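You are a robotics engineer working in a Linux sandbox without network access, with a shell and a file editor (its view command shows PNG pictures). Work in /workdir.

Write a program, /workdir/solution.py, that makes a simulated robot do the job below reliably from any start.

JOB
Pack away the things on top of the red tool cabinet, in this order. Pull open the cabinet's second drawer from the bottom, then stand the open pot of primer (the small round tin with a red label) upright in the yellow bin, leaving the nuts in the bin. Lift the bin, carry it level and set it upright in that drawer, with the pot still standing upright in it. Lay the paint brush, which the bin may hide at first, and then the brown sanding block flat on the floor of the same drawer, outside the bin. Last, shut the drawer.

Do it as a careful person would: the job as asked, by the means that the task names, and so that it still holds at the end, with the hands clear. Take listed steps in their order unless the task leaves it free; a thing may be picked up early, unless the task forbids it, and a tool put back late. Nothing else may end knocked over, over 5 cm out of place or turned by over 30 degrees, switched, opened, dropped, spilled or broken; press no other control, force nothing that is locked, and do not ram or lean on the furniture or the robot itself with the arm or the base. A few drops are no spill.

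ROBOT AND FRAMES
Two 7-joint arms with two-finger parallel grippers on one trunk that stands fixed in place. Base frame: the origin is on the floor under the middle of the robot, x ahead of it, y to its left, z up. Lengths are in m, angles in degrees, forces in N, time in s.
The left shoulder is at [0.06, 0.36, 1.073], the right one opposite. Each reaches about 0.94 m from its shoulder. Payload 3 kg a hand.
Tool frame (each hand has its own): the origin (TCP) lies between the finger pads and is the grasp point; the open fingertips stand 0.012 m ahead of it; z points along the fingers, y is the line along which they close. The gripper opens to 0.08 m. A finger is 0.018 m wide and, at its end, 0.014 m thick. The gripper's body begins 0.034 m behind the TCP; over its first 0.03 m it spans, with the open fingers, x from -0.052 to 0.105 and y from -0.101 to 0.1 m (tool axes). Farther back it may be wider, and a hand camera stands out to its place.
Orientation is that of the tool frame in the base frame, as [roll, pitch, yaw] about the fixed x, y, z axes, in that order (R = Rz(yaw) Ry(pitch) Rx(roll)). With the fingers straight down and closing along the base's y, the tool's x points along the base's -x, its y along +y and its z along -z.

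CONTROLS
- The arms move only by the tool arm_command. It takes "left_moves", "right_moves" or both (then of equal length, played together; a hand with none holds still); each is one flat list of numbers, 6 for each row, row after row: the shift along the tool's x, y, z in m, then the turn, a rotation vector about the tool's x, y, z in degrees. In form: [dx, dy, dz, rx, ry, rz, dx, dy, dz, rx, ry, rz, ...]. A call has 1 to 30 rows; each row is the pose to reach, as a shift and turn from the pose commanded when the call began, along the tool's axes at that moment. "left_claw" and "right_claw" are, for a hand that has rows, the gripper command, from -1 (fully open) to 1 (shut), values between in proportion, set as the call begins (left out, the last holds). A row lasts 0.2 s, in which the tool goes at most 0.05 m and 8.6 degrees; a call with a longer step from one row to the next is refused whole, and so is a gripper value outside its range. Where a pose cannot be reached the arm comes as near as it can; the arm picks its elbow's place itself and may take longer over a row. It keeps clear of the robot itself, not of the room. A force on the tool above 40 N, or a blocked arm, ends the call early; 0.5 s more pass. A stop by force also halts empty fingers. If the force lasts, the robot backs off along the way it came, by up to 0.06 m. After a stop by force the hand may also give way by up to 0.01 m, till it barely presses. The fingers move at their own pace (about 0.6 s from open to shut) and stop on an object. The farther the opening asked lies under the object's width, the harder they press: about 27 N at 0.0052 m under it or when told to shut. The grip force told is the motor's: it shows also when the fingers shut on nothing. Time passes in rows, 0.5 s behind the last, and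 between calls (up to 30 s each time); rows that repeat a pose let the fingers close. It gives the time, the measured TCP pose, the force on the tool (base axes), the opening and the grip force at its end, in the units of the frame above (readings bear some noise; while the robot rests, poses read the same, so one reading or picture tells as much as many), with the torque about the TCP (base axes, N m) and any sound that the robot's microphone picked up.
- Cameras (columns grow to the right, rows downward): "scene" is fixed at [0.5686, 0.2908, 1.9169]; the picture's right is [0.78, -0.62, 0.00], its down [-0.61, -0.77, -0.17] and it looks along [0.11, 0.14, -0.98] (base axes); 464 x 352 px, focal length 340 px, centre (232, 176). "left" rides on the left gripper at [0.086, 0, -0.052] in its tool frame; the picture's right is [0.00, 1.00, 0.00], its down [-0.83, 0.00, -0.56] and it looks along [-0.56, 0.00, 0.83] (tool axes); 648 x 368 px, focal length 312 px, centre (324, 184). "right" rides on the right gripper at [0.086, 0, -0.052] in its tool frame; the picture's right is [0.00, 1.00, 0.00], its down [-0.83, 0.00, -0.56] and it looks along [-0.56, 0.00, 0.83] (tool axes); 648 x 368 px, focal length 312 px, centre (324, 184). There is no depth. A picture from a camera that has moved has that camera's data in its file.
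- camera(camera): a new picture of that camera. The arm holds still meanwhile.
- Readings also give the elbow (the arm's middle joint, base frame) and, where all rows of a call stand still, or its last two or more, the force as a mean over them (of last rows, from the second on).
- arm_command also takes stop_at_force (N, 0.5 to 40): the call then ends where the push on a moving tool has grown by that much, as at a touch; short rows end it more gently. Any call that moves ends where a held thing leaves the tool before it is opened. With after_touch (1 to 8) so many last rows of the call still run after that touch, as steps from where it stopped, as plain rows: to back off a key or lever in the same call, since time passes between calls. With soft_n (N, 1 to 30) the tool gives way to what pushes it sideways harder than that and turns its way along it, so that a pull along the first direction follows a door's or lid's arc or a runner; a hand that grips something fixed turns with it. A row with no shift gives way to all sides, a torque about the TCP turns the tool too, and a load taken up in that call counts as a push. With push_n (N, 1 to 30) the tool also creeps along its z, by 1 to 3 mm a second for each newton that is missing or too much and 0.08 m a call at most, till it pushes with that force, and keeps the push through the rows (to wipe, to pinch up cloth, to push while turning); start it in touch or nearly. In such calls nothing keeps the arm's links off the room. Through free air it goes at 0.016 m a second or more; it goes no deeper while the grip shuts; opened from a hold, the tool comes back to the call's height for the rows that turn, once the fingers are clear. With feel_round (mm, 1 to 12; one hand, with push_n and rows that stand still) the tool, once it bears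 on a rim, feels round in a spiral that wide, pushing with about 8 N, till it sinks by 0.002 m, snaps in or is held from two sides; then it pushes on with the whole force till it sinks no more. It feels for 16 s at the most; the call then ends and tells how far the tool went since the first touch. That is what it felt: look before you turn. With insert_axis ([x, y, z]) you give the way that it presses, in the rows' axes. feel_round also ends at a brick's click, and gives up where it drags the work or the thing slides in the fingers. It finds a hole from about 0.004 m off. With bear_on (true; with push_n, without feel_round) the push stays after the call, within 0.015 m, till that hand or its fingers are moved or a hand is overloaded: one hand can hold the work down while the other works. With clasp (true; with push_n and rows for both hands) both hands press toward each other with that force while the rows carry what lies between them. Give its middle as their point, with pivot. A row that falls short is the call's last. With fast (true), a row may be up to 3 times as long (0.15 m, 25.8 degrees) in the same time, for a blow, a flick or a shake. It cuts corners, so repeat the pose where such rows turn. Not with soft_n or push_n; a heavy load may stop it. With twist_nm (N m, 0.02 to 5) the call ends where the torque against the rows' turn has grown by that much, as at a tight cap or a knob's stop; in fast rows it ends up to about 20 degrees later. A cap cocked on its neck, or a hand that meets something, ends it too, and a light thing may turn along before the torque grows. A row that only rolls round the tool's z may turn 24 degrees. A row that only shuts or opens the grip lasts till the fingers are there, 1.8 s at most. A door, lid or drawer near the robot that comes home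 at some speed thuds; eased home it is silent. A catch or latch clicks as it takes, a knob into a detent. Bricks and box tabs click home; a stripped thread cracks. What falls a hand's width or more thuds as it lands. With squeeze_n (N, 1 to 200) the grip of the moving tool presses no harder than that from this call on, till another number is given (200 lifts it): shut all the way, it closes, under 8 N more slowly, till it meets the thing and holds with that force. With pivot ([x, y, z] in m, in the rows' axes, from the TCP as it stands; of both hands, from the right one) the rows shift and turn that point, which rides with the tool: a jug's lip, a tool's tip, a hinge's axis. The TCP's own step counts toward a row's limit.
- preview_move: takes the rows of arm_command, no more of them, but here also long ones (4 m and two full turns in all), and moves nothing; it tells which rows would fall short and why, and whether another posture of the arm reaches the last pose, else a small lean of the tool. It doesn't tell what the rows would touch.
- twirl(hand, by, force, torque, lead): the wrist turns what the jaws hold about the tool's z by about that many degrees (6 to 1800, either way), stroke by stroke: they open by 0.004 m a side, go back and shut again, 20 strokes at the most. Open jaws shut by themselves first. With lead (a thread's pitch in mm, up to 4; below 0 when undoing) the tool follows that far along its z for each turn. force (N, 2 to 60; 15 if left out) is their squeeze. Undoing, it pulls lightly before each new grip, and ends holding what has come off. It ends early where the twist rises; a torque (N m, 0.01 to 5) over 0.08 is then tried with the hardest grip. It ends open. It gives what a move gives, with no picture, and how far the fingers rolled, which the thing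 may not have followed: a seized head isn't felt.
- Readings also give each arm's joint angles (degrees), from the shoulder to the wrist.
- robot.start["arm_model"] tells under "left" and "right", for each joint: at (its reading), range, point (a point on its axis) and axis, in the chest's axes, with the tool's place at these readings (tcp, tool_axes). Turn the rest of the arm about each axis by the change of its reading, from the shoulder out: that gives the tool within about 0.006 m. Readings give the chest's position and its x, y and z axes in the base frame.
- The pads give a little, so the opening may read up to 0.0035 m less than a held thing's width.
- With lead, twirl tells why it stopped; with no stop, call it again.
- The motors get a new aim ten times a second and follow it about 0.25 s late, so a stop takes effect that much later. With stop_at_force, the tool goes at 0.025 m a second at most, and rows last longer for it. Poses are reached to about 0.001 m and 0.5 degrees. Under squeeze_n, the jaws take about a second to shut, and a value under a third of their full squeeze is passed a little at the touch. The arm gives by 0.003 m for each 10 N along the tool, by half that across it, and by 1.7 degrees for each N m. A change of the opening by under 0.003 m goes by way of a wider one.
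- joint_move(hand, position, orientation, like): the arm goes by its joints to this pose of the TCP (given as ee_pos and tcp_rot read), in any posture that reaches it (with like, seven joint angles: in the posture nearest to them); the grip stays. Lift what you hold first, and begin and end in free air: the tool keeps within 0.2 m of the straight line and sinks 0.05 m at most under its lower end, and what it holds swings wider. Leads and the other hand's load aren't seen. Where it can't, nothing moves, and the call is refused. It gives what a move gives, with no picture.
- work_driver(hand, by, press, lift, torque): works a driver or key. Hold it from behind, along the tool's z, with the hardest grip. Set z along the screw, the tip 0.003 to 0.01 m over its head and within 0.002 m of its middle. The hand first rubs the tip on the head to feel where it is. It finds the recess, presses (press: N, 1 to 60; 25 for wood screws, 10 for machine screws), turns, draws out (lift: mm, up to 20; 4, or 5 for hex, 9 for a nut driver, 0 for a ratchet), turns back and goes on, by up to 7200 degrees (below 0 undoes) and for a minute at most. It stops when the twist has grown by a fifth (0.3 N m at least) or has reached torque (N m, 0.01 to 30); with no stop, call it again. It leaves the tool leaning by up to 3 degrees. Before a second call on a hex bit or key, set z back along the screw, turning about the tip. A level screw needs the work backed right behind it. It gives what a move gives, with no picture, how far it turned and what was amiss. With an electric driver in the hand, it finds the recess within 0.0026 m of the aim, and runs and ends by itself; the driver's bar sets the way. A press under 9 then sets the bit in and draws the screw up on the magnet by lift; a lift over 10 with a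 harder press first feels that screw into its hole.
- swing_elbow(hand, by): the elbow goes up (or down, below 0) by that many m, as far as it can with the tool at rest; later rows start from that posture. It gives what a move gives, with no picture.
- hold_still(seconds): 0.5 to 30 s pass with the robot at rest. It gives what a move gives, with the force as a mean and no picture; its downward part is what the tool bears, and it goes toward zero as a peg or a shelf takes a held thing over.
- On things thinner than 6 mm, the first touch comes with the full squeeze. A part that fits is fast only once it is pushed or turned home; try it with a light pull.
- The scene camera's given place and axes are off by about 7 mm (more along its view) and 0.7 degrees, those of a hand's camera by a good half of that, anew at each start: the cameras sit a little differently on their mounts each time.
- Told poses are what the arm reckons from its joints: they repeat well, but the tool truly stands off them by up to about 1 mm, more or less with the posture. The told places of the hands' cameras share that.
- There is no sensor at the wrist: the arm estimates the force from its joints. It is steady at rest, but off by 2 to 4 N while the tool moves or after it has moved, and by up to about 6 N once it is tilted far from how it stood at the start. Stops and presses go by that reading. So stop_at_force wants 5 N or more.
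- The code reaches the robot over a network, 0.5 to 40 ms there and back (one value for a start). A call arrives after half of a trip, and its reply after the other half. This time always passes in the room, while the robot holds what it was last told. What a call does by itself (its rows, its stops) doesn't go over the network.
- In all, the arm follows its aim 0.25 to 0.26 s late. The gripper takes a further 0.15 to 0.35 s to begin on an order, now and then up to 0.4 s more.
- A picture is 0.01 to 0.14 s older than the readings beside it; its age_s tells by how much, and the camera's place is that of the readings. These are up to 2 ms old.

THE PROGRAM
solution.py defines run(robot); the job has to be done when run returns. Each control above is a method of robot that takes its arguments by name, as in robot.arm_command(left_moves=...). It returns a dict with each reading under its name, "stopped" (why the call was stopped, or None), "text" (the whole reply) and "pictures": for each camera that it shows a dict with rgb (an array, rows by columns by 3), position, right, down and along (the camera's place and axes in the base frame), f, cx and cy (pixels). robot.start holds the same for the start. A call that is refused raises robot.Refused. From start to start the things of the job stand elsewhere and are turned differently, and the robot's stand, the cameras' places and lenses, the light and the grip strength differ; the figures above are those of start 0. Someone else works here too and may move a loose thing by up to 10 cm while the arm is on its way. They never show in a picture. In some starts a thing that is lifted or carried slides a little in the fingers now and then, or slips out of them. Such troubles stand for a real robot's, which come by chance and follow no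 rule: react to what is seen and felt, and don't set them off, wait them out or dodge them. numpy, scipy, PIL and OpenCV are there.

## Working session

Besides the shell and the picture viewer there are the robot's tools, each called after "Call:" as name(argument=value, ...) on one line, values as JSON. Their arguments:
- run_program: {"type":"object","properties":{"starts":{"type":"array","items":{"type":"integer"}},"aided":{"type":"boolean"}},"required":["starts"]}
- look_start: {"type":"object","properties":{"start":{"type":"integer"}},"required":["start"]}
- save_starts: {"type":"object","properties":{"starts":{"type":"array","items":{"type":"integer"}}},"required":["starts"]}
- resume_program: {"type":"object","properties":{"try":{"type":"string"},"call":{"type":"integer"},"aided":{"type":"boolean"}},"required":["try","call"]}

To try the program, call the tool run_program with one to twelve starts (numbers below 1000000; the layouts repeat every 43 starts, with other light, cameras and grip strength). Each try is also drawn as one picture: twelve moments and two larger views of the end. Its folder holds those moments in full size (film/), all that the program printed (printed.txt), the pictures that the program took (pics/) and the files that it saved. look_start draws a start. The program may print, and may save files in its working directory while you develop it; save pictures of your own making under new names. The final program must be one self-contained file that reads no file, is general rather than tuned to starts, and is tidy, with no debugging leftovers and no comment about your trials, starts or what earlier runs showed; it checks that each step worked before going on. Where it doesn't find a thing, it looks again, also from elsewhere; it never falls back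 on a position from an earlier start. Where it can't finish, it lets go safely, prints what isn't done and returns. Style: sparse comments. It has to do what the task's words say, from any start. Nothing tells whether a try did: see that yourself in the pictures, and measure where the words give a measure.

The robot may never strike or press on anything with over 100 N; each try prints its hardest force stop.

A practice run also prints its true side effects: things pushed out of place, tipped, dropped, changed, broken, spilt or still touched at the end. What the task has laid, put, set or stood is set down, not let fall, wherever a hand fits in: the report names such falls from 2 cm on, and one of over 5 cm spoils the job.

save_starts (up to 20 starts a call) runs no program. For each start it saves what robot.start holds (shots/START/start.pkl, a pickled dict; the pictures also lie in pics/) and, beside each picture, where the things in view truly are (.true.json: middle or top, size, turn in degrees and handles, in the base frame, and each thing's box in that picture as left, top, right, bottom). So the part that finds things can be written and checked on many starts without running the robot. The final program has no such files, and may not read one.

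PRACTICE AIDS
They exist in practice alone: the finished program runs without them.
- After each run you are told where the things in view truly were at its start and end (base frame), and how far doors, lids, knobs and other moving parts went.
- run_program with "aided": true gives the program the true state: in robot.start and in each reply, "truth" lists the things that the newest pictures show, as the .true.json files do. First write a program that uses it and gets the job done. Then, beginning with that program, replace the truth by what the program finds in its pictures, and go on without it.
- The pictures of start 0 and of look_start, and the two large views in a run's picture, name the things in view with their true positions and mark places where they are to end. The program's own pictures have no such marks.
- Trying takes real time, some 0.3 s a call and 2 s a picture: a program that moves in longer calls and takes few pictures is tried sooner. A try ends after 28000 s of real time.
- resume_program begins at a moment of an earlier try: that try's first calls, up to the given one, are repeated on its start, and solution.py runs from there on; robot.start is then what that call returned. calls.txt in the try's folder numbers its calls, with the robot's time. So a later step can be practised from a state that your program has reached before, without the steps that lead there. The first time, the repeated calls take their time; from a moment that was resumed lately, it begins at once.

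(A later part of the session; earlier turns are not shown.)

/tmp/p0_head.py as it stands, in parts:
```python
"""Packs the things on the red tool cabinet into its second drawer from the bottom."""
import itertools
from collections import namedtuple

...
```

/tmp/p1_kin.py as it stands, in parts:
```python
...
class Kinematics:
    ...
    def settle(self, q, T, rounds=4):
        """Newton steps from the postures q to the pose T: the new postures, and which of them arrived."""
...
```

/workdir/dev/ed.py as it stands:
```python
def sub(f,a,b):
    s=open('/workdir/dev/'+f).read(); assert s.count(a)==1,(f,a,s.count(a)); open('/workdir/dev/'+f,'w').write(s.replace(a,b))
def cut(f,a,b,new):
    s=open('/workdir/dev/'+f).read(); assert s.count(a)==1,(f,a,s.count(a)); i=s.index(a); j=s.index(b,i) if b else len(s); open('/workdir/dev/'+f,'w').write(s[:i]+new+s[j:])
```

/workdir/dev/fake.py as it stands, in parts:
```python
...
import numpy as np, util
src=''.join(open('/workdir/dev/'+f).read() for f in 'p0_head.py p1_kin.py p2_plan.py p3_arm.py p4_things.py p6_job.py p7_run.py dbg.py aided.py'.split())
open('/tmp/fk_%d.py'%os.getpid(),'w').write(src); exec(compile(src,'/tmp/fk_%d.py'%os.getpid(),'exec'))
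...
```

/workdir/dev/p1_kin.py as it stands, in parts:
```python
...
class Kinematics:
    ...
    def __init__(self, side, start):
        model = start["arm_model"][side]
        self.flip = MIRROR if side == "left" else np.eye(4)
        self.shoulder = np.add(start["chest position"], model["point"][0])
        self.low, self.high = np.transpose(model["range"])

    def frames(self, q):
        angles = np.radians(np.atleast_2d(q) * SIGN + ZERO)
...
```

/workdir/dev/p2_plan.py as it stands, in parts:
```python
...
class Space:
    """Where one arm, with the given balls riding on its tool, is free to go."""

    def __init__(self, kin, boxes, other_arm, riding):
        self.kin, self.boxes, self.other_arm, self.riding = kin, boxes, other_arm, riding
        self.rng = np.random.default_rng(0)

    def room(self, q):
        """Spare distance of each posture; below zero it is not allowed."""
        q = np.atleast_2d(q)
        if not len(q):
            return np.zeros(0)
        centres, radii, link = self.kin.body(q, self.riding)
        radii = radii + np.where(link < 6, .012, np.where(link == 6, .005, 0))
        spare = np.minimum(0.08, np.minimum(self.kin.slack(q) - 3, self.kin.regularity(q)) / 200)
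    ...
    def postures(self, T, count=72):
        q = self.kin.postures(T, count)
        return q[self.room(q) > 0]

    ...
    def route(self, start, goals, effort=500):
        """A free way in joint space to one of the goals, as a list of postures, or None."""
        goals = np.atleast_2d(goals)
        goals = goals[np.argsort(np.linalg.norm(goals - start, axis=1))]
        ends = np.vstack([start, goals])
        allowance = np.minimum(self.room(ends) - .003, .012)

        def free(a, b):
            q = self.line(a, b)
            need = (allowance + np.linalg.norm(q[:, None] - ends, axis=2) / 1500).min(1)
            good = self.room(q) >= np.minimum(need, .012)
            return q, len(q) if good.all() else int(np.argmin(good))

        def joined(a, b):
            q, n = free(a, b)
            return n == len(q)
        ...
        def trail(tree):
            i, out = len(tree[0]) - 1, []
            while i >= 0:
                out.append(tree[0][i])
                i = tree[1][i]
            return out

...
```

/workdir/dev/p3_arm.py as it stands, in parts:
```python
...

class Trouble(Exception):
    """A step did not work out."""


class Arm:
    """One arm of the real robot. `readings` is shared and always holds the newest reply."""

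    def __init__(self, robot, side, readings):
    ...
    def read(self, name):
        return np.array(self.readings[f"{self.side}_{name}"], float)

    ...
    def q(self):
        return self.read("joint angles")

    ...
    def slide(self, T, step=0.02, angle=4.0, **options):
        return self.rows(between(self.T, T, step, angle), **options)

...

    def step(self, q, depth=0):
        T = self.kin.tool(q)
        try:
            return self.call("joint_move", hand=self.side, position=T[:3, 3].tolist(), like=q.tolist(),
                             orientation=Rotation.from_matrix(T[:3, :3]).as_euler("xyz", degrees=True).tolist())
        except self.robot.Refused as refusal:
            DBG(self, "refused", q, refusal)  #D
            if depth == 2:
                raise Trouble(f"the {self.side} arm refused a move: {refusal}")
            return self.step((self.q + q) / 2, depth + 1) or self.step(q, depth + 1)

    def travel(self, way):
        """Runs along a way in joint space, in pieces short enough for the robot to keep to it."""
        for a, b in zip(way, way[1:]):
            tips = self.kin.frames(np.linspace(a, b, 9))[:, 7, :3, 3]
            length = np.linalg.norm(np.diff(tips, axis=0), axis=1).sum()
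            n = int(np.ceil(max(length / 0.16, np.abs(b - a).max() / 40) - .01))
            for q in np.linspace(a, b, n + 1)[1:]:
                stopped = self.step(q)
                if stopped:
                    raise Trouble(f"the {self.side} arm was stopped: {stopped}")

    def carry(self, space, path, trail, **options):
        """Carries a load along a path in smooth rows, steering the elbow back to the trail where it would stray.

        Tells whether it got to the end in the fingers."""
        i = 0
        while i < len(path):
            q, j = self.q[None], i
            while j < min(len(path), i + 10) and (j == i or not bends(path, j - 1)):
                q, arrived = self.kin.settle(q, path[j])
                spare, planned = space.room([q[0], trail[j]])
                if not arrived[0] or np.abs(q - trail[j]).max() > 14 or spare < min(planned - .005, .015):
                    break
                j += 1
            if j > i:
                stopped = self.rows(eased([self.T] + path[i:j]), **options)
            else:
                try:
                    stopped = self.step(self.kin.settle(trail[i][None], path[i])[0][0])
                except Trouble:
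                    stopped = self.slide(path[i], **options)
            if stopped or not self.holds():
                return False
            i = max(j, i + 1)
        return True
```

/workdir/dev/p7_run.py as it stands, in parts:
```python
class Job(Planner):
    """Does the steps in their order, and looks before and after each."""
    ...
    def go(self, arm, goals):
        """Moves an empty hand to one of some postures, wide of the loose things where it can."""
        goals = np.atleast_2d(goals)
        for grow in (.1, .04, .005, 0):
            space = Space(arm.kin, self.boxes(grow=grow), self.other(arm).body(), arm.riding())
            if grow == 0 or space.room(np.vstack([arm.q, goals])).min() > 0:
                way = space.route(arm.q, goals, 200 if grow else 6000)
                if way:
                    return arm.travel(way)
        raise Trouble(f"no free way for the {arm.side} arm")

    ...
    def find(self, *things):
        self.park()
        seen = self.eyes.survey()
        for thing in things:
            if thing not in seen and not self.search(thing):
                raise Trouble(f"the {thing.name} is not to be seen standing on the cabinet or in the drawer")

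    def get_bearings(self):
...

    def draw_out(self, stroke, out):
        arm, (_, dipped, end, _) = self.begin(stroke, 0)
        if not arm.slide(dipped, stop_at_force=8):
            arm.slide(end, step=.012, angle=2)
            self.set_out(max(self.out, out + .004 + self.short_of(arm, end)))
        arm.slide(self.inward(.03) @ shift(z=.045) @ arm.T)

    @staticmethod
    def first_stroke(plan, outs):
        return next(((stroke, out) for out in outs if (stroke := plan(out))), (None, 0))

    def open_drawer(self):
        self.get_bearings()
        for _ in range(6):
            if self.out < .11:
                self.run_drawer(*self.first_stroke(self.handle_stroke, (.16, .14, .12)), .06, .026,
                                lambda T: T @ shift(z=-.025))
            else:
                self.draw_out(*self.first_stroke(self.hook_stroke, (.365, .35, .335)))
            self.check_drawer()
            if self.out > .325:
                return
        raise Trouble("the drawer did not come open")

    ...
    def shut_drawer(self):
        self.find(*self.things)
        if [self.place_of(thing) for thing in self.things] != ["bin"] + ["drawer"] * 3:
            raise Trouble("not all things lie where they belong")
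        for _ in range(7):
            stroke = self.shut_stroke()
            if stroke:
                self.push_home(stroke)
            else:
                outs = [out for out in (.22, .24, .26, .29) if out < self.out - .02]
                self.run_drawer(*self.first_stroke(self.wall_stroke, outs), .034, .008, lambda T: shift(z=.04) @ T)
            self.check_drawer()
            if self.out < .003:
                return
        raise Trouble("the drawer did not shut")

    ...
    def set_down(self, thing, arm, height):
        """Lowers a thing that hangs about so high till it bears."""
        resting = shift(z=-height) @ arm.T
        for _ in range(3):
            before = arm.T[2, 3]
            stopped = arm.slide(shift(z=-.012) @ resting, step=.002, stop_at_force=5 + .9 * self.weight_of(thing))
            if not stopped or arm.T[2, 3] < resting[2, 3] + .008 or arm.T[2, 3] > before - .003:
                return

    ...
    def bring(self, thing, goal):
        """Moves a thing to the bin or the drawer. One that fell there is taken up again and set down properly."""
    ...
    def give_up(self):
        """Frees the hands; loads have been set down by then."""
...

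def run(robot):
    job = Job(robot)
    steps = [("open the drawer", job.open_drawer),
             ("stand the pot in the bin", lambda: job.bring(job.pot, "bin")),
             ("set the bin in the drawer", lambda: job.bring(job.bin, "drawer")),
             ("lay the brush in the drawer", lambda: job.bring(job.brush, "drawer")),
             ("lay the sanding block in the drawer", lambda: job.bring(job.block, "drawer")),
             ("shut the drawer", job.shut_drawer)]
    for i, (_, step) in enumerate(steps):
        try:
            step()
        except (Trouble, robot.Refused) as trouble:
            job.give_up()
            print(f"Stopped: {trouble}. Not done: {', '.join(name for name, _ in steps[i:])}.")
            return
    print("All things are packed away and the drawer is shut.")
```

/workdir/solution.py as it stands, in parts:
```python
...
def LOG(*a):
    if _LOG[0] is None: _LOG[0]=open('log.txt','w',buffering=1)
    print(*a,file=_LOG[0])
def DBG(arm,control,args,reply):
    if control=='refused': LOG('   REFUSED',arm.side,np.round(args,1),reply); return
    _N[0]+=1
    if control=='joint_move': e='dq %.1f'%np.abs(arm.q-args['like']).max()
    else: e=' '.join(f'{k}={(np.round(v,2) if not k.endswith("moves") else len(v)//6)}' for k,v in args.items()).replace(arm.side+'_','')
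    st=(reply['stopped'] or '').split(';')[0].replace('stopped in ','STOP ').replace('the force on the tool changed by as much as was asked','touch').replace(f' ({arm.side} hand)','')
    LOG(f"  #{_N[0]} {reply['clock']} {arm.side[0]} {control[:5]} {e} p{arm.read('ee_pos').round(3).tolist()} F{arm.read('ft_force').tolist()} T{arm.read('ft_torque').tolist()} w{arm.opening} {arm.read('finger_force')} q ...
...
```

```bash
cd /workdir; grep -n -B9 -A9 "REFUSED left \[-112" runs/034_start154/log.txt | cut -c1-200
```

```text
219-HELD lifted brush [0.787, 0.149, 0.989] tilt 1 slid [ 5. -1.  0.] w 0.0504 pot tilt 0
220-  #216 367.9 l arm_c moves=7 p[0.764, 0.194, 1.117] F[-0.1, 0.3, -1.6] T[0.2, 0.04, 0.03] w0.0504 44.0 q[-137, -43, 129, 62, 32, 88, 96] 
221-  #217 369.6 l arm_c moves=6 p[0.679, 0.258, 1.118] F[-0.4, 1.2, -1.0] T[0.02, 0.16, -0.06] w0.0504 44.8 q[-121, -21, 121, 95, 19, 74, 80] 
222-  #218 370.6 l arm_c moves=2 p[0.657, 0.273, 1.118] F[-0.7, 0.7, 0.0] T[0.1, -0.02, 0.08] w0.0504 44.3 q[-116, -15, 119, 101, 14, 72, 77] 
223-  #219 371.6 l joint dq 8.2 p[0.636, 0.289, 1.118] F[0.1, 0.5, 0.7] T[0.08, 0.27, 0.05] w0.0504 44.2 q[-119, -7, 124, 106, 6, 70, 77] 
224-  #220 374.7 l arm_c moves=13 p[0.419, 0.438, 1.118] F[-0.3, 1.4, -0.5] T[-0.09, 0.07, 0.11] w0.0504 44.0 q[-137, 50, 136, 142, -33, 80, 57] 
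225-  #221 376.0 l joint dq 0.5 p[0.398, 0.452, 1.118] F[-0.2, 1.0, -0.7] T[-0.02, 0.04, 0.05] w0.0504 44.0 q[-122, 71, 130, 142, -47, 96, 66] 
226-  #222 376.9 l arm_c moves=2 p[0.375, 0.466, 1.118] F[0.0, -0.3, -0.3] T[0.24, 0.0, -0.03] w0.0504 44.5 q[-125, 75, 131, 144, -47, 99, 60] 
227-  #223 380.8 l arm_c moves=13 p[0.382, 0.417, 0.826] F[-0.6, 0.7, -0.5] T[-0.06, 0.03, 0.08] w0.0504 43.9 q[-108, 16, 84, 165, -51, 21, 39] 
228:   REFUSED left [-112.    71.3   76.7  159.3  -95.6   67.8   58.3] it found no way there; nothing moved
229-   REFUSED left [-109.7   43.6   80.4  162.1  -73.1   44.4   48.9] it found no way there; nothing moved
230-   REFUSED left [-108.6   29.8   82.3  163.5  -61.9   32.7   44.1] it found no way there; nothing moved
231-  #224 381.7 l arm_c moves=2 p[0.385, 0.412, 0.798] F[-0.7, 1.8, 0.0] T[0.04, 0.1, 0.14] w0.0504 43.9 q[-80, 17, 56, 162, -60, 16, 46] 
232-  #225 384.2 l joint dq 3.7 p[0.385, 0.407, 0.768] F[-0.7, 0.7, -0.5] T[0.02, -0.04, 0.05] w0.0504 43.9 q[-107, 68, 70, 157, -99, 62, 59] 
233-  #226 386.3 l arm_c moves=8 p[0.389, 0.378, 0.593] F[-1.3, 0.9, -0.6] T[-0.07, 0.02, 0.13] w0.0504 43.9 q[-87, 84, 45, 139, -124, 58, 60] 
234-HELD advance brush [0.35, 0.378, 0.589] tilt 1 slid [ 4.  0. -0.] w 0.0504 pot tilt 0
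235-SEE #228 s pot+ n0.90/0.55/0.20 15mm 0d | bin+ n0.76/0.60 5mm -0d
236-SEE #229 l pot-  15mm 0d | bin- n0.97/0.01 5mm -0d
237-  #230 388.7 l joint dq 2.1 p[0.388, 0.377, 0.593] F[-0.3, 0.7, -1.7] T[0.06, 0.14, 0.11] w0.0504 43.8 q[-70, 70, 37, 137, -119, 41, 70] 
```

```bash
cd /workdir/dev; cat > /tmp/e.py <<'E'
exec(open('/workdir/dev/ed.py').read())
sub('p1_kin.py','''        self.low, self.high = np.transpose(model["range"])
''','''        self.low, self.high = np.transpose(model["range"])
        self.barred = np.zeros((0, 7))
''')
sub('p1_kin.py','''    @staticmethod
    def regularity''','''    def berth(self, q):
        """How many degrees postures keep from those that the robot could not get to."""
        return np.linalg.norm(q[:, None] - self.barred, axis=2).min(1, initial=360)

    @staticmethod
    def regularity''')
sub('p2_plan.py','''is free to go."""

    def __init__(self, kin, boxes, other_arm, riding):
        self.kin, self.boxes, self.other_arm, self.riding = kin, boxes, other_arm, riding
        self.rng = np.random.default_rng(0)
''','''is free to go."""
    rng = np.random.default_rng(0)

    def __init__(self, kin, boxes, other_arm, riding):
        self.kin, self.boxes, self.other_arm, self.riding = kin, boxes, other_arm, riding
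''')
sub('p2_plan.py','return q[self.room(q) > 0]','return q[(self.room(q) > 0) & (self.kin.berth(q) > 20)]')
sub('p2_plan.py','''        allowance = np.minimum(self.room(ends) - .003, .012)
''','''        allowance = np.minimum(self.room(ends) - .003, .012)
        berth = min(20, self.kin.berth(ends).min()) - 1
''')
sub('p2_plan.py','good = self.room(q) >= np.minimum(need, .012)','good = (self.room(q) >= np.minimum(need, .012)) & (self.kin.berth(q) > berth)')
sub('p3_arm.py','''    """A step did not work out."""
''','''    """A step did not work out."""


class Blocked(Trouble):
    """An arm did not get where it was to go."""
''')
sub('p3_arm.py','''                raise Trouble(f"the {self.side} arm refused a move: {refusal}")
''','''                return f"refused: {refusal}"
''')
sub('p3_arm.py','''    def step(self, q, depth=0):
''','''    def step(self, q, depth=0):
        """Moves to a posture near by, in halves if need be; tells why it stopped early, if it did."""
''')
sub('p3_arm.py','''                    raise Trouble(f"the {self.side} arm was stopped: {stopped}")
''','''                    self.kin.barred = np.vstack([self.kin.barred, q])
                    raise Blocked(f"the {self.side} arm did not get on ({stopped})")
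''')
sub('p3_arm.py','''                try:
                    stopped = self.step(self.kin.settle(trail[i][None], path[i])[0][0])
                except Trouble:
                    stopped = self.slide(path[i], **options)
''','''                stopped = self.step(self.kin.settle(trail[i][None], path[i])[0][0])
                if stopped == REFUSED:
                    stopped = self.slide(path[i], **options)
''')
sub('p3_arm.py','''        except self.robot.Refused as refusal:
            DBG(self, "refused", q, refusal)  #D
            if depth == 2:
                return f"refused: {refusal}"
''','''        except self.robot.Refused:
            DBG(self, "refused", q, "")  #D
            if depth == 2:
                return REFUSED
''')
sub('p3_arm.py','''class Trouble(Exception):''','''REFUSED = "the move was refused"


class Trouble(Exception):''')
sub('p7_run.py','raise Trouble(f"no free way for','raise Blocked(f"no free way for')
sub('p7_run.py','''        self.get_bearings()
        for _ in range(6):''','''        for _ in range(6):''')
sub('p7_run.py','''            else:
                self.draw_out(''','''            elif self.out <= .325:
                self.draw_out(''')
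sub('p7_run.py','''        self.find(*self.things)
        if [self''','''        if self.out > .3:
            self.find(*self.things)
        if [self''')
sub('p7_run.py','step=.002, stop_at_force=5 +','step=.0015, stop_at_force=5 +')
cut('p7_run.py','def run(robot):',None,'''def persist(step, tries=4):
    """Does a step, and takes it up anew where an arm was blocked on its way."""
    for _ in range(tries - 1):
        with contextlib.suppress(Blocked):
            return step()
        LOG("BLOCKED")  #D
    return step()


def run(robot):
    job = Job(robot)
    steps = [("find the tool cabinet", job.get_bearings),
             ("open the drawer", job.open_drawer),
             ("stand the pot in the bin", lambda: job.bring(job.pot, "bin")),
             ("set the bin in the drawer", lambda: job.bring(job.bin, "drawer")),
             ("lay the brush in the drawer", lambda: job.bring(job.brush, "drawer")),
             ("lay the sanding block in the drawer", lambda: job.bring(job.block, "drawer")),
             ("shut the drawer", job.shut_drawer)]
    for i, (_, step) in enumerate(steps):
        try:
            persist(step)
        except (Trouble, robot.Refused) as trouble:
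            job.give_up()
            print(f"Stopped: {trouble}. Not done: {', '.join(name for name, _ in steps[i:])}.")
            return
    print("All things are packed away and the drawer is shut.")
''')
sub('p0_head.py','import itertools\n','import contextlib\nimport itertools\n')
E
python /tmp/e.py; bash mk.sh; grep -n "barred\|berth" ../solution.py | wc -l; sed -n '/^REFUSED/,/^class Arm/p' p3_arm.py; head -3 p3_arm.py; STRENGTH=28 timeout 500 python fake.py 38 39 5 7 | cut -c1-220
```

```text
2013 ../solution.py
7
REFUSED = "the move was refused"


class Trouble(Exception):
    """A step did not work out."""


class Blocked(Trouble):
    """An arm did not get where it was to go."""


class Arm:

# ---------------------------------------------------------------- driving the robot

38: ok calls 325 clock 425 cpu 39 room 0.007 plans 6 drags 2 short 0 outs ['0.160', '0.369', '0.000'] replans 0 failed 0 depth ['0.103', '0.057', '0.102'] end 0.000
39: ok calls 272 clock 367 cpu 36 room 0.005 plans 4 drags 1 short 0 outs ['0.160', '0.369', '0.220', '0.000'] replans 0 failed 0 depth ['0.057', '0.102'] end 0.000
5: ok calls 281 clock 374 cpu 41 room 0.005 plans 5 drags 0 short 0 outs ['0.160', '0.369', '0.220', '0.000'] replans 0 failed 0 depth ['0.062', '0.057', '0.102'] end 0.000
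7: ok calls 270 clock 359 cpu 37 room -0.004 plans 4 drags 1 short 0 outs ['0.160', '0.369', '0.220', '0.000'] replans 0 failed 0 depth ['0.057', '0.102'] end 0.000
```

Call:
run_program(starts=[175,177,179,181,182,183,184,185,187,188,190,191], aided=true)

```text
start 175: the program ran to its end; ended at 362 s after 225 calls; force stops 0; side effects: none; picture: runs/035_start175/film.png
truly, at the start (base frame, m): fifth tool cabinet drawer middle [0.682, 0.541, 0.433], slid to 0.0 (shut 0.0, open 0.375); primer pot middle [0.878, 0.454, 0.997], turned 48.0 degrees; nut bin top [0.679, 0.537, 0.964], turned -135.0 degrees; nut bin middle [0.679, 0.537, 1.022], turned -135.0 degrees; paint brush middle [0.854, 0.69, 0.968], turned -105.0 degrees; sanding block middle [0.67, 0.758, 0.975], turned 110.0 degrees; nut middle [0.643, 0.574, 0.968], turned 46.0 degrees; nut middle [0.678, 0.49, 0.968], turned 99.0 degrees; nut middle [0.671, 0.541, 0.968], turned 87.0 degrees
truly, at the end (base frame, m): fifth tool cabinet drawer middle [0.682, 0.541, 0.433], slid to -0.0 (shut 0.0, open 0.375); paint brush middle [0.656, 0.557, 0.374], turned -13.0 degrees; sanding block middle [0.727, 0.655, 0.381], turned 45.0 degrees
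truly, parts that move: fifth tool cabinet drawer slides from 0 (shut) to 375 (open) mm: 0 at the start, 0 to 370 on the way, -0 at the end; top tool cabinet drawer slides from 0 (shut) to 375 (open) mm: 0 at the start, 0 to 0 on the way, 0 at the end; second tool cabinet drawer slides from 0 (shut) to 375 (open) mm: 0 at the start, 0 to 0 on the way, 0 at the end; third tool cabinet drawer slides from 0 (shut) to 375 (open) mm: 0 at the start, 0 to 0 on the way, 0 at the end; fourth tool cabinet drawer slides from 0 (shut) to 375 (open) mm: 0 at the start, 0 to 0 on the way, 0 at the end; bottom tool cabinet drawer slides from 0 (shut) to 375 (open) mm: 0 at the start, 0 to 0 on the way, 0 at the end
All things are packed away and the drawer is shut.

start 177: the program ran to its end; ended at 484 s after 294 calls; force stops 0; side effects: none; picture: runs/035_start177/film.png
truly, at the start (base frame, m): fifth tool cabinet drawer middle [0.715, 0.15, 0.433], slid to 0.0 (shut 0.0, open 0.375); primer pot middle [0.935, -0.105, 0.997], turned 131.0 degrees; nut bin top [0.71, 0.15, 0.964], turned -180.0 degrees; nut bin middle [0.71, 0.15, 1.022], turned -180.0 degrees; paint brush middle [0.92, 0.106, 0.968], turned 4.0 degrees; sanding block middle [0.792, 0.357, 0.975], turned 18.0 degrees; nut middle [0.71, 0.202, 0.968], turned 1.0 degrees; nut middle [0.707, 0.158, 0.968], turned 42.0 degrees; nut middle [0.716, 0.114, 0.968], turned 42.0 degrees; nut middle [0.757, 0.199, 0.968], turned 51.0 degrees; nut middle [0.742, 0.122, 0.968], turned 26.0 degrees; nut middle [0.749, 0.17, 0.968], turned 14.0 degrees
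truly, at the end (base frame, m): fifth tool cabinet drawer middle [0.715, 0.15, 0.433], slid to -0.0 (shut 0.0, open 0.375); sanding block middle [0.829, 0.223, 0.381], turned 0.0 degrees; press ram middle [0.57, -0.57, 1.146], slid to 0.0 (shut 0.0, open 0.045)
truly, parts that move: fifth tool cabinet drawer slides from 0 (shut) to 375 (open) mm: 0 at the start, 0 to 369.1 on the way, -0 at the end; second tool cabinet drawer slides from 0 (shut) to 375 (open) mm: 0 at the start, 0 to 0 on the way, 0 at the end; top tool cabinet drawer slides from 0 (shut) to 375 (open) mm: 0 at the start, 0 to 0 on the way, 0 at the end; third tool cabinet drawer slides from 0 (shut) to 375 (open) mm: 0 at the start, 0 to 0 on the way, 0 at the end; fourth tool cabinet drawer slides from 0 (shut) to 375 (open) mm: 0 at the start, 0 to 0 on the way, 0 at the end; bottom tool cabinet drawer slides from 0 (shut) to 375 (open) mm: 0 at the start, 0 to 0 on the way, 0 at the end; right steel cupboard door turns from 0 (shut) to 105 (open) degrees: 0 at the start, 0 to 0 on the way, 0 at the end; press ram slides from 0 (shut) to 45 (open) mm: 0 at the start, 0 to 0 on the way, 0 at the end
All things are packed away and the drawer is shut.

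start 179: the program ran to its end; ended at 444 s after 281 calls; force stops 0; side effects: none; picture: runs/035_start179/film.png
truly, at the start (base frame, m): fifth tool cabinet drawer middle [0.715, 0.25, 0.433], slid to 0.0 (shut 0.0, open 0.375); primer pot middle [0.848, -0.023, 0.997], turned -67.0 degrees; nut bin top [0.718, 0.266, 0.964], turned -164.0 degrees; nut bin middle [0.718, 0.266, 1.022], turned -164.0 degrees; paint brush middle [0.952, 0.298, 0.968], turned 122.0 degrees; sanding block middle [0.783, 0.482, 0.975], turned -51.0 degrees; nut middle [0.75, 0.325, 0.968], turned 66.0 degrees; nut middle [0.756, 0.248, 0.968], turned 42.0 degrees; nut middle [0.751, 0.295, 0.968], turned 30.0 degrees
truly, at the end (base frame, m): fifth tool cabinet drawer middle [0.715, 0.25, 0.433], slid to -0.0 (shut 0.0, open 0.375); paint brush middle [0.767, 0.422, 0.374], turned -180.0 degrees; sanding block middle [0.769, 0.3, 0.381], turned 0.0 degrees; press ram middle [0.57, -0.47, 1.146], slid to 0.0 (shut 0.0, open 0.045)
truly, parts that move: fifth tool cabinet drawer slides from 0 (shut) to 375 (open) mm: 0 at the start, 0 to 366.4 on the way, -0 at the end; right steel cupboard door turns from 0 (shut) to 105 (open) degrees: 0 at the start, 0 to 0 on the way, 0 at the end; top tool cabinet drawer slides from 0 (shut) to 375 (open) mm: 0 at the start, 0 to 0 on the way, 0 at the end; third tool cabinet drawer slides from 0 (shut) to 375 (open) mm: 0 at the start, 0 to 0 on the way, 0 at the end; fourth tool cabinet drawer slides from 0 (shut) to 375 (open) mm: 0 at the start, 0 to 0 on the way, 0 at the end; second tool cabinet drawer slides from 0 (shut) to 375 (open) mm: 0 at the start, 0 to 0 on the way, 0 at the end; bottom tool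 cabinet drawer slides from 0 (shut) to 375 (open) mm: 0 at the start, 0 to 0 on the way, 0 at the end; press ram slides from 0 (shut) to 45 (open) mm: 0 at the start, 0 to 0 on the way, 0 at the end
All things are packed away and the drawer is shut.

start 181: the program ran to its end; ended at 510 s after 328 calls; force stops 0; side effects: none; picture: runs/035_start181/film.png
truly, at the start (base frame, m): fifth tool cabinet drawer middle [0.715, 0.25, 0.433], slid to 0.0 (shut 0.0, open 0.375); primer pot middle [0.747, -0.023, 0.997], turned -99.0 degrees; nut bin top [0.71, 0.25, 0.964], turned -180.0 degrees; nut bin middle [0.71, 0.25, 1.022], turned -180.0 degrees; paint brush middle [0.973, 0.267, 0.968], turned -117.0 degrees; sanding block middle [0.676, 0.519, 0.975], turned -22.0 degrees; nut middle [0.668, 0.18, 0.968], turned 41.0 degrees; nut middle [0.703, 0.181, 0.968], turned 16.0 degrees; nut middle [0.756, 0.172, 0.968], turned 41.0 degrees; nut middle [0.676, 0.217, 0.968], turned 54.0 degrees; nut middle [0.716, 0.214, 0.968], turned 42.0 degrees; nut middle [0.742, 0.222, 0.968], turned 26.0 degrees; nut middle [0.665, 0.261, 0.968], turned 48.0 degrees; nut middle [0.707, 0.258, 0.968], turned 42.0 degrees; nut middle [0.749, 0.27, 0.968], turned 14.0 degrees; nut middle [0.667, 0.312, 0.968], turned 30.0 degrees
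truly, at the end (base frame, m): fifth tool cabinet drawer middle [0.715, 0.25, 0.433], slid to -0.0 (shut 0.0, open 0.375); sanding block middle [0.769, 0.461, 0.381], turned -90.0 degrees; press ram middle [0.57, -0.47, 1.146], slid to 0.0 (shut 0.0, open 0.045); press die middle [0.57, -0.47, 1.018], slid to -0.0 (shut 0.0, open 0.007)
truly, parts that move: fifth tool cabinet drawer slides from 0 (shut) to 375 (open) mm: 0 at the start, 0 to 368 on the way, -0 at the end; press ram slides from 0 (shut) to 45 (open) mm: 0 at the start, 0 to 0 on the way, 0 at the end; press die slides from 0 (shut) to 7 (open) mm: -0 at the start, -0 to -0 on the way, -0 at the end; fourth tool cabinet drawer slides from 0 (shut) to 375 (open) mm: 0 at the start, 0 to 0 on the way, 0 at the end; third tool cabinet drawer slides from 0 (shut) to 375 (open) mm: 0 at the start, 0 to 0 on the way, 0 at the end; second tool cabinet drawer slides from 0 (shut) to 375 (open) mm: 0 at the start, 0 to 0 on the way, 0 at the end; bottom tool cabinet drawer slides from 0 (shut) to 375 (open) mm: 0 at the start, 0 to 0 on the way, 0 at the end; top tool cabinet drawer slides from 0 (shut) to 375 (open) mm: 0 at the start, 0 to 0 on the way, 0 at the end
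All things are packed away and the drawer is shut.

start 182: the program ran to its end; ended at 531 s after 330 calls; force stops 0; side effects: none; picture: runs/035_start182/film.png
truly, at the start (base frame, m): fifth tool cabinet drawer middle [0.715, 0.15, 0.433], slid to 0.0 (shut 0.0, open 0.375); primer pot middle [0.813, -0.123, 0.997], turned 40.0 degrees; nut bin top [0.716, 0.115, 0.964], turned -149.0 degrees; nut bin middle [0.716, 0.115, 1.022], turned -149.0 degrees; paint brush middle [0.958, 0.174, 0.968], turned -103.0 degrees; sanding block middle [0.727, 0.357, 0.975], turned -127.0 degrees; nut middle [0.74, 0.087, 0.968], turned 74.0 degrees; nut middle [0.71, 0.12, 0.968], turned 73.0 degrees; nut middle [0.69, 0.159, 0.968], turned 32.0 degrees; nut middle [0.739, 0.152, 0.968], turned 45.0 degrees; press lever middle [0.615, -0.52, 1.317], turned to -0.0 degrees (shut 0.0, open 86.0); nut middle [0.731, 0.181, 0.968], turned 82.0 degrees
truly, at the end (base frame, m): fifth tool cabinet drawer middle [0.715, 0.15, 0.433], slid to -0.0 (shut 0.0, open 0.375); sanding block middle [0.77, 0.302, 0.381], turned 179.0 degrees; press ram middle [0.57, -0.57, 1.146], slid to 0.0 (shut 0.0, open 0.045); press lever middle [0.615, -0.52, 1.317], turned to -0.0 degrees (shut 0.0, open 86.0)
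truly, parts that move: fifth tool cabinet drawer slides from 0 (shut) to 375 (open) mm: 0 at the start, 0 to 367.4 on the way, -0 at the end; press lever turns from 0 (shut) to 86 (open) degrees: -0 at the start, -0 to -0 on the way, -0 at the end; press ram slides from 0 (shut) to 45 (open) mm: 0 at the start, 0 to 0 on the way, 0 at the end; top tool cabinet drawer slides from 0 (shut) to 375 (open) mm: 0 at the start, 0 to 0 on the way, 0 at the end; second tool cabinet drawer slides from 0 (shut) to 375 (open) mm: 0 at the start, 0 to 0 on the way, 0 at the end; third tool cabinet drawer slides from 0 (shut) to 375 (open) mm: 0 at the start, 0 to 0 on the way, 0 at the end; fourth tool cabinet drawer slides from 0 (shut) to 375 (open) mm: 0 at the start, 0 to 0 on the way, 0 at the end; bottom tool cabinet drawer slides from 0 (shut) to 375 (open) mm: 0 at the start, 0 to 0 on the way, 0 at the end
All things are packed away and the drawer is shut.

start 183: the program ran to its end; ended at 498 s after 323 calls; force stops 0; side effects: none; picture: runs/035_start183/film.png
truly, at the start (base frame, m): fifth tool cabinet drawer middle [0.715, -0.05, 0.433], slid to 0.0 (shut 0.0, open 0.375); primer pot middle [0.666, -0.285, 0.997], turned -5.0 degrees; nut bin top [0.71, -0.05, 0.964], turned -180.0 degrees; nut bin middle [0.71, -0.05, 1.022], turned -180.0 degrees; paint brush middle [0.848, -0.246, 0.968], turned -6.0 degrees; sanding block middle [0.786, 0.159, 0.975], turned 113.0 degrees; nut middle [0.667, 0.011, 0.968], turned 30.0 degrees; nut middle [0.71, 0.001, 0.968], turned 1.0 degrees; nut middle [0.707, -0.042, 0.968], turned 42.0 degrees; nut middle [0.668, -0.12, 0.968], turned 41.0 degrees; nut middle [0.757, -0.001, 0.968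], turned 51.0 degrees; nut middle [0.676, -0.083, 0.968], turned 54.0 degrees; nut middle [0.749, -0.031, 0.968], turned 14.0 degrees; nut middle [0.703, -0.119, 0.968], turned 16.0 degrees; nut middle [0.716, -0.087, 0.968], turned 42.0 degrees; nut middle [0.742, -0.078, 0.968], turned 26.0 degrees
truly, at the end (base frame, m): fifth tool cabinet drawer middle [0.715, -0.05, 0.433], slid to -0.0 (shut 0.0, open 0.375); paint brush middle [0.769, -0.042, 0.374], turned -180.0 degrees; sanding block middle [0.766, 0.083, 0.381], turned 90.0 degrees
truly, parts that move: fifth tool cabinet drawer slides from 0 (shut) to 375 (open) mm: 0 at the start, 0 to 366.2 on the way, -0 at the end; top tool cabinet drawer slides from 0 (shut) to 375 (open) mm: 0 at the start, 0 to 0 on the way, 0 at the end; second tool cabinet drawer slides from 0 (shut) to 375 (open) mm: 0 at the start, 0 to 0 on the way, 0 at the end; third tool cabinet drawer slides from 0 (shut) to 375 (open) mm: 0 at the start, 0 to 0 on the way, 0 at the end; fourth tool cabinet drawer slides from 0 (shut) to 375 (open) mm: 0 at the start, 0 to 0 on the way, 0 at the end; bottom tool cabinet drawer slides from 0 (shut) to 375 (open) mm: 0 at the start, 0 to 0 on the way, 0 at the end; right steel cupboard door turns from 0 (shut) to 105 (open) degrees: 0 at the start, 0 to 0 on the way, 0 at the end
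All things are packed away and the drawer is shut.

start 184: the program ran to its end; ended at 468 s after 302 calls; force stops 0; side effects: none; picture: runs/035_start184/film.png
truly, at the start (base frame, m): fifth tool cabinet drawer middle [0.715, -0.05, 0.433], slid to 0.0 (shut 0.0, open 0.375); primer pot middle [0.769, -0.329, 0.997], turned -6.0 degrees; nut bin top [0.71, -0.05, 0.964], turned -180.0 degrees; nut bin middle [0.71, -0.05, 1.022], turned -180.0 degrees; paint brush middle [0.892, 0.158, 0.968], turned -118.0 degrees; sanding block middle [0.685, 0.201, 0.975], turned 35.0 degrees; nut middle [0.756, -0.128, 0.968], turned 41.0 degrees; nut middle [0.749, -0.031, 0.968], turned 14.0 degrees; nut middle [0.757, -0.001, 0.968], turned 51.0 degrees; top tool cabinet drawer middle [0.721, -0.05, 0.872], slid to 0.0 (shut 0.0, open 0.375)
truly, at the end (base frame, m): fifth tool cabinet drawer middle [0.715, -0.05, 0.433], slid to -0.0 (shut 0.0, open 0.375); paint brush middle [0.771, 0.14, 0.374], turned -150.0 degrees; sanding block middle [0.77, 0.019, 0.381], turned -1.0 degrees
truly, parts that move: fifth tool cabinet drawer slides from 0 (shut) to 375 (open) mm: 0 at the start, 0 to 366.9 on the way, -0 at the end; top tool cabinet drawer slides from 0 (shut) to 375 (open) mm: 0 at the start, 0 to 0 on the way, 0 at the end; second tool cabinet drawer slides from 0 (shut) to 375 (open) mm: 0 at the start, 0 to 0 on the way, 0 at the end; third tool cabinet drawer slides from 0 (shut) to 375 (open) mm: 0 at the start, 0 to 0 on the way, 0 at the end; fourth tool cabinet drawer slides from 0 (shut) to 375 (open) mm: 0 at the start, 0 to 0 on the way, 0 at the end; bottom tool cabinet drawer slides from 0 (shut) to 375 (open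) mm: 0 at the start, 0 to 0 on the way, 0 at the end; press lever turns from 0 (shut) to 86 (open) degrees: -0 at the start, -0 to -0 on the way, -0 at the end; press ram slides from 0 (shut) to 45 (open) mm: 0 at the start, 0 to 0 on the way, 0 at the end
All things are packed away and the drawer is shut.

start 185: the program ran to its end; ended at 404 s after 248 calls; force stops 0; side effects: none; picture: runs/035_start185/film.png
truly, at the start (base frame, m): fifth tool cabinet drawer middle [0.647, 0.364, 0.433], slid to 0.0 (shut 0.0, open 0.375); primer pot middle [0.746, 0.18, 0.997], turned 138.0 degrees; nut bin top [0.643, 0.361, 0.964], turned -135.0 degrees; nut bin middle [0.643, 0.361, 1.022], turned -135.0 degrees; paint brush middle [0.807, 0.456, 0.968], turned 116.0 degrees; sanding block middle [0.575, 0.607, 0.975], turned 89.0 degrees; nut middle [0.607, 0.397, 0.968], turned 46.0 degrees; nut middle [0.636, 0.364, 0.968], turned 87.0 degrees; nut middle [0.642, 0.428, 0.968], turned 96.0 degrees; nut middle [0.657, 0.402, 0.968], turned 59.0 degrees; nut middle [0.674, 0.339, 0.968], turned 87.0 degrees; nut middle [0.686, 0.364, 0.968], turned 71.0 degrees; nut middle [0.687, 0.307, 0.968], turned 61.0 degrees
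truly, at the end (base frame, m): fifth tool cabinet drawer middle [0.647, 0.364, 0.433], slid to -0.0 (shut 0.0, open 0.375); paint brush middle [0.675, 0.409, 0.374], turned 46.0 degrees; sanding block middle [0.578, 0.509, 0.381], turned 45.0 degrees
truly, parts that move: fifth tool cabinet drawer slides from 0 (shut) to 375 (open) mm: 0 at the start, 0 to 366 on the way, -0 at the end; top tool cabinet drawer slides from 0 (shut) to 375 (open) mm: 0 at the start, 0 to 0 on the way, 0 at the end; second tool cabinet drawer slides from 0 (shut) to 375 (open) mm: 0 at the start, 0 to 0 on the way, 0 at the end; third tool cabinet drawer slides from 0 (shut) to 375 (open) mm: 0 at the start, 0 to 0 on the way, 0 at the end; fourth tool cabinet drawer slides from 0 (shut) to 375 (open) mm: 0 at the start, 0 to 0 on the way, 0 at the end; bottom tool cabinet drawer slides from 0 (shut) to 375 (open) mm: 0 at the start, 0 to 0 on the way, 0 at the end
All things are packed away and the drawer is shut.

start 187: the program ran to its end; ended at 563 s after 348 calls; force stops 0; side effects: none; picture: runs/035_start187/film.png
truly, at the start (base frame, m): fifth tool cabinet drawer middle [0.682, 0.329, 0.433], slid to 0.0 (shut 0.0, open 0.375); primer pot middle [0.977, 0.287, 0.997], turned -21.0 degrees; nut bin top [0.679, 0.325, 0.964], turned -135.0 degrees; nut bin middle [0.679, 0.325, 1.022], turned -135.0 degrees; paint brush middle [0.8, 0.539, 0.968], turned 147.0 degrees; sanding block middle [0.602, 0.628, 0.975], turned 163.0 degrees; nut middle [0.643, 0.362, 0.968], turned 46.0 degrees; nut middle [0.723, 0.272, 0.968], turned 61.0 degrees; nut middle [0.678, 0.393, 0.968], turned 96.0 degrees; nut middle [0.671, 0.329, 0.968], turned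 87.0 degrees; nut middle [0.693, 0.367, 0.968], turned 59.0 degrees
truly, at the end (base frame, m): fifth tool cabinet drawer middle [0.682, 0.329, 0.433], slid to -0.0 (shut 0.0, open 0.375); paint brush middle [0.586, 0.502, 0.374], turned -105.0 degrees; sanding block middle [0.67, 0.415, 0.381], turned -135.0 degrees
truly, parts that move: fifth tool cabinet drawer slides from 0 (shut) to 375 (open) mm: 0 at the start, 0 to 370.5 on the way, -0 at the end; top tool cabinet drawer slides from 0 (shut) to 375 (open) mm: 0 at the start, 0 to 0 on the way, 0 at the end; second tool cabinet drawer slides from 0 (shut) to 375 (open) mm: 0 at the start, 0 to 0 on the way, 0 at the end; third tool cabinet drawer slides from 0 (shut) to 375 (open) mm: 0 at the start, 0 to 0 on the way, 0 at the end; fourth tool cabinet drawer slides from 0 (shut) to 375 (open) mm: 0 at the start, 0 to 0 on the way, 0 at the end; bottom tool cabinet drawer slides from 0 (shut) to 375 (open) mm: 0 at the start, 0 to 0 on the way, 0 at the end
All things are packed away and the drawer is shut.

start 188: the program ran to its end; ended at 520 s after 332 calls; force stops 0; side effects: none; picture: runs/035_start188/film.png
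truly, at the start (base frame, m): fifth tool cabinet drawer middle [0.665, 0.1, 0.433], slid to 0.0 (shut 0.0, open 0.375); primer pot middle [0.821, -0.034, 0.997], turned 66.0 degrees; nut bin top [0.66, 0.1, 0.964], turned -180.0 degrees; nut bin middle [0.66, 0.1, 1.022], turned -180.0 degrees; paint brush middle [0.85, 0.1, 0.968], turned -180.0 degrees; sanding block middle [0.813, 0.269, 0.975], turned -94.0 degrees; nut middle [0.653, 0.031, 0.968], turned 16.0 degrees; nut middle [0.666, 0.063, 0.968], turned 42.0 degrees; nut middle [0.692, 0.072, 0.968], turned 26.0 degrees; nut middle [0.657, 0.108, 0.968], turned 42.0 degrees; nut middle [0.66, 0.151, 0.968], turned 1.0 degrees; nut middle [0.699, 0.119, 0.968], turned 14.0 degrees; nut middle [0.707, 0.149, 0.968], turned 51.0 degrees; top tool cabinet drawer middle [0.671, 0.1, 0.872], slid to 0.0 (shut 0.0, open 0.375)
truly, at the end (base frame, m): fifth tool cabinet drawer middle [0.665, 0.1, 0.433], slid to -0.0 (shut 0.0, open 0.375); sanding block middle [0.712, 0.23, 0.381], turned -90.0 degrees; press ram middle [0.52, -0.62, 1.146], slid to 0.0 (shut 0.0, open 0.045)
truly, parts that move: fifth tool cabinet drawer slides from 0 (shut) to 375 (open) mm: 0 at the start, 0 to 352.9 on the way, -0 at the end; top tool cabinet drawer slides from 0 (shut) to 375 (open) mm: 0 at the start, 0 to 0 on the way, -0 at the end; right steel cupboard door turns from 0 (shut) to 105 (open) degrees: 0 at the start, 0 to 0 on the way, 0 at the end; fourth tool cabinet drawer slides from 0 (shut) to 375 (open) mm: 0 at the start, 0 to 0 on the way, 0 at the end; third tool cabinet drawer slides from 0 (shut) to 375 (open) mm: 0 at the start, 0 to 0 on the way, 0 at the end; second tool cabinet drawer slides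 from 0 (shut) to 375 (open) mm: 0 at the start, 0 to 0 on the way, -0 at the end; bottom tool cabinet drawer slides from 0 (shut) to 375 (open) mm: 0 at the start, 0 to 0 on the way, 0 at the end; press ram slides from 0 (shut) to 45 (open) mm: 0 at the start, 0 to 0 on the way, 0 at the end
All things are packed away and the drawer is shut.

start 190: the program ran to its end; ended at 460 s after 290 calls; force stops 0; side effects: none; picture: runs/035_start190/film.png
truly, at the start (base frame, m): fifth tool cabinet drawer middle [0.715, -0.25, 0.433], slid to 0.0 (shut 0.0, open 0.375); primer pot middle [0.667, -0.529, 0.997], turned -49.0 degrees; nut bin top [0.706, -0.207, 0.964], turned -174.0 degrees; nut bin middle [0.706, -0.207, 1.022], turned -174.0 degrees; paint brush middle [0.929, -0.267, 0.968], turned -111.0 degrees; sanding block middle [0.681, 0.032, 0.975], turned -12.0 degrees; nut middle [0.657, -0.15, 0.968], turned 36.0 degrees; nut middle [0.701, -0.156, 0.968], turned 7.0 degrees; nut middle [0.748, -0.154, 0.968], turned 56.0 degrees; nut middle [0.66, -0.2, 0.968], turned 54.0 degrees; nut middle [0.743, -0.184, 0.968], turned 20.0 degrees; nut middle [0.702, -0.199, 0.968], turned 48.0 degrees; nut middle [0.675, -0.243, 0.968], turned 59.0 degrees; nut middle [0.741, -0.231, 0.968], turned 32.0 degrees; nut middle [0.716, -0.243, 0.968], turned 48.0 degrees; nut middle [0.672, -0.281, 0.968], turned 46.0 degrees
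truly, at the end (base frame, m): fifth tool cabinet drawer middle [0.715, -0.25, 0.433], slid to -0.0 (shut 0.0, open 0.375); nut bin middle [0.77, -0.443, 0.429], turned -90.0 degrees; paint brush middle [0.766, -0.079, 0.374], turned -180.0 degrees; sanding block middle [0.769, -0.194, 0.381], turned -90.0 degrees
truly, parts that move: fifth tool cabinet drawer slides from 0 (shut) to 375 (open) mm: 0 at the start, 0 to 363.7 on the way, -0 at the end; top tool cabinet drawer slides from 0 (shut) to 375 (open) mm: 0 at the start, 0 to 0 on the way, 0 at the end; second tool cabinet drawer slides from 0 (shut) to 375 (open) mm: 0 at the start, 0 to 0 on the way, 0 at the end; third tool cabinet drawer slides from 0 (shut) to 375 (open) mm: 0 at the start, 0 to 0 on the way, 0 at the end; fourth tool cabinet drawer slides from 0 (shut) to 375 (open) mm: 0 at the start, 0 to 0 on the way, 0 at the end; bottom tool cabinet drawer slides from 0 (shut) to 375 (open) mm: 0 at the start, 0 to 0 on the way, 0 at the end; right steel cupboard door turns from 0 (shut) to 105 (open) degrees: 0 at the start, 0 to 0 on the way, 0 at the end
All things are packed away and the drawer is shut.

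start 191: the program ran to its end; ended at 423 s after 261 calls; force stops 0; side effects: none; picture: runs/035_start191/film.png
truly, at the start (base frame, m): fifth tool cabinet drawer middle [0.753, 0.329, 0.433], slid to 0.0 (shut 0.0, open 0.375); primer pot middle [0.863, 0.151, 0.997], turned 173.0 degrees; nut bin top [0.677, 0.412, 0.964], turned 40.0 degrees; nut bin middle [0.677, 0.412, 1.022], turned 40.0 degrees; paint brush middle [0.843, 0.496, 0.968], turned 134.0 degrees; sanding block middle [0.632, 0.626, 0.975], turned -131.0 degrees; nut middle [0.635, 0.412, 0.968], turned -114.0 degrees; nut middle [0.638, 0.469, 0.968], turned -124.0 degrees; nut middle [0.649, 0.436, 0.968], turned -97.0 degrees; nut middle [0.66, 0.371, 0.968], turned -126.0 degrees; nut middle [0.664, 0.492, 0.968], turned -99.0 degrees; nut middle [0.685, 0.408, 0.968], turned -98.0 degrees; nut middle [0.682, 0.459, 0.968], turned -86.0 degrees; nut middle [0.71, 0.372, 0.968], turned -139.0 degrees; nut middle [0.719, 0.432, 0.968], turned -92.0 degrees; nut middle [0.75, 0.392, 0.968], turned -109.0 degrees
truly, at the end (base frame, m): fifth tool cabinet drawer middle [0.753, 0.329, 0.433], slid to -0.0 (shut 0.0, open 0.375); paint brush middle [0.658, 0.501, 0.374], turned -105.0 degrees; sanding block middle [0.771, 0.473, 0.381], turned -135.0 degrees
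truly, parts that move: fifth tool cabinet drawer slides from 0 (shut) to 375 (open) mm: 0 at the start, 0 to 367.6 on the way, -0 at the end; top tool cabinet drawer slides from 0 (shut) to 375 (open) mm: 0 at the start, 0 to 0 on the way, 0 at the end; second tool cabinet drawer slides from 0 (shut) to 375 (open) mm: 0 at the start, 0 to 0 on the way, 0 at the end; third tool cabinet drawer slides from 0 (shut) to 375 (open) mm: 0 at the start, 0 to 0 on the way, 0 at the end; fourth tool cabinet drawer slides from 0 (shut) to 375 (open) mm: 0 at the start, 0 to 0 on the way, 0 at the end; bottom tool cabinet drawer slides from 0 (shut) to 375 (open) mm: 0 at the start, 0 to 0 on the way, 0 at the end
All things are packed away and the drawer is shut.
```

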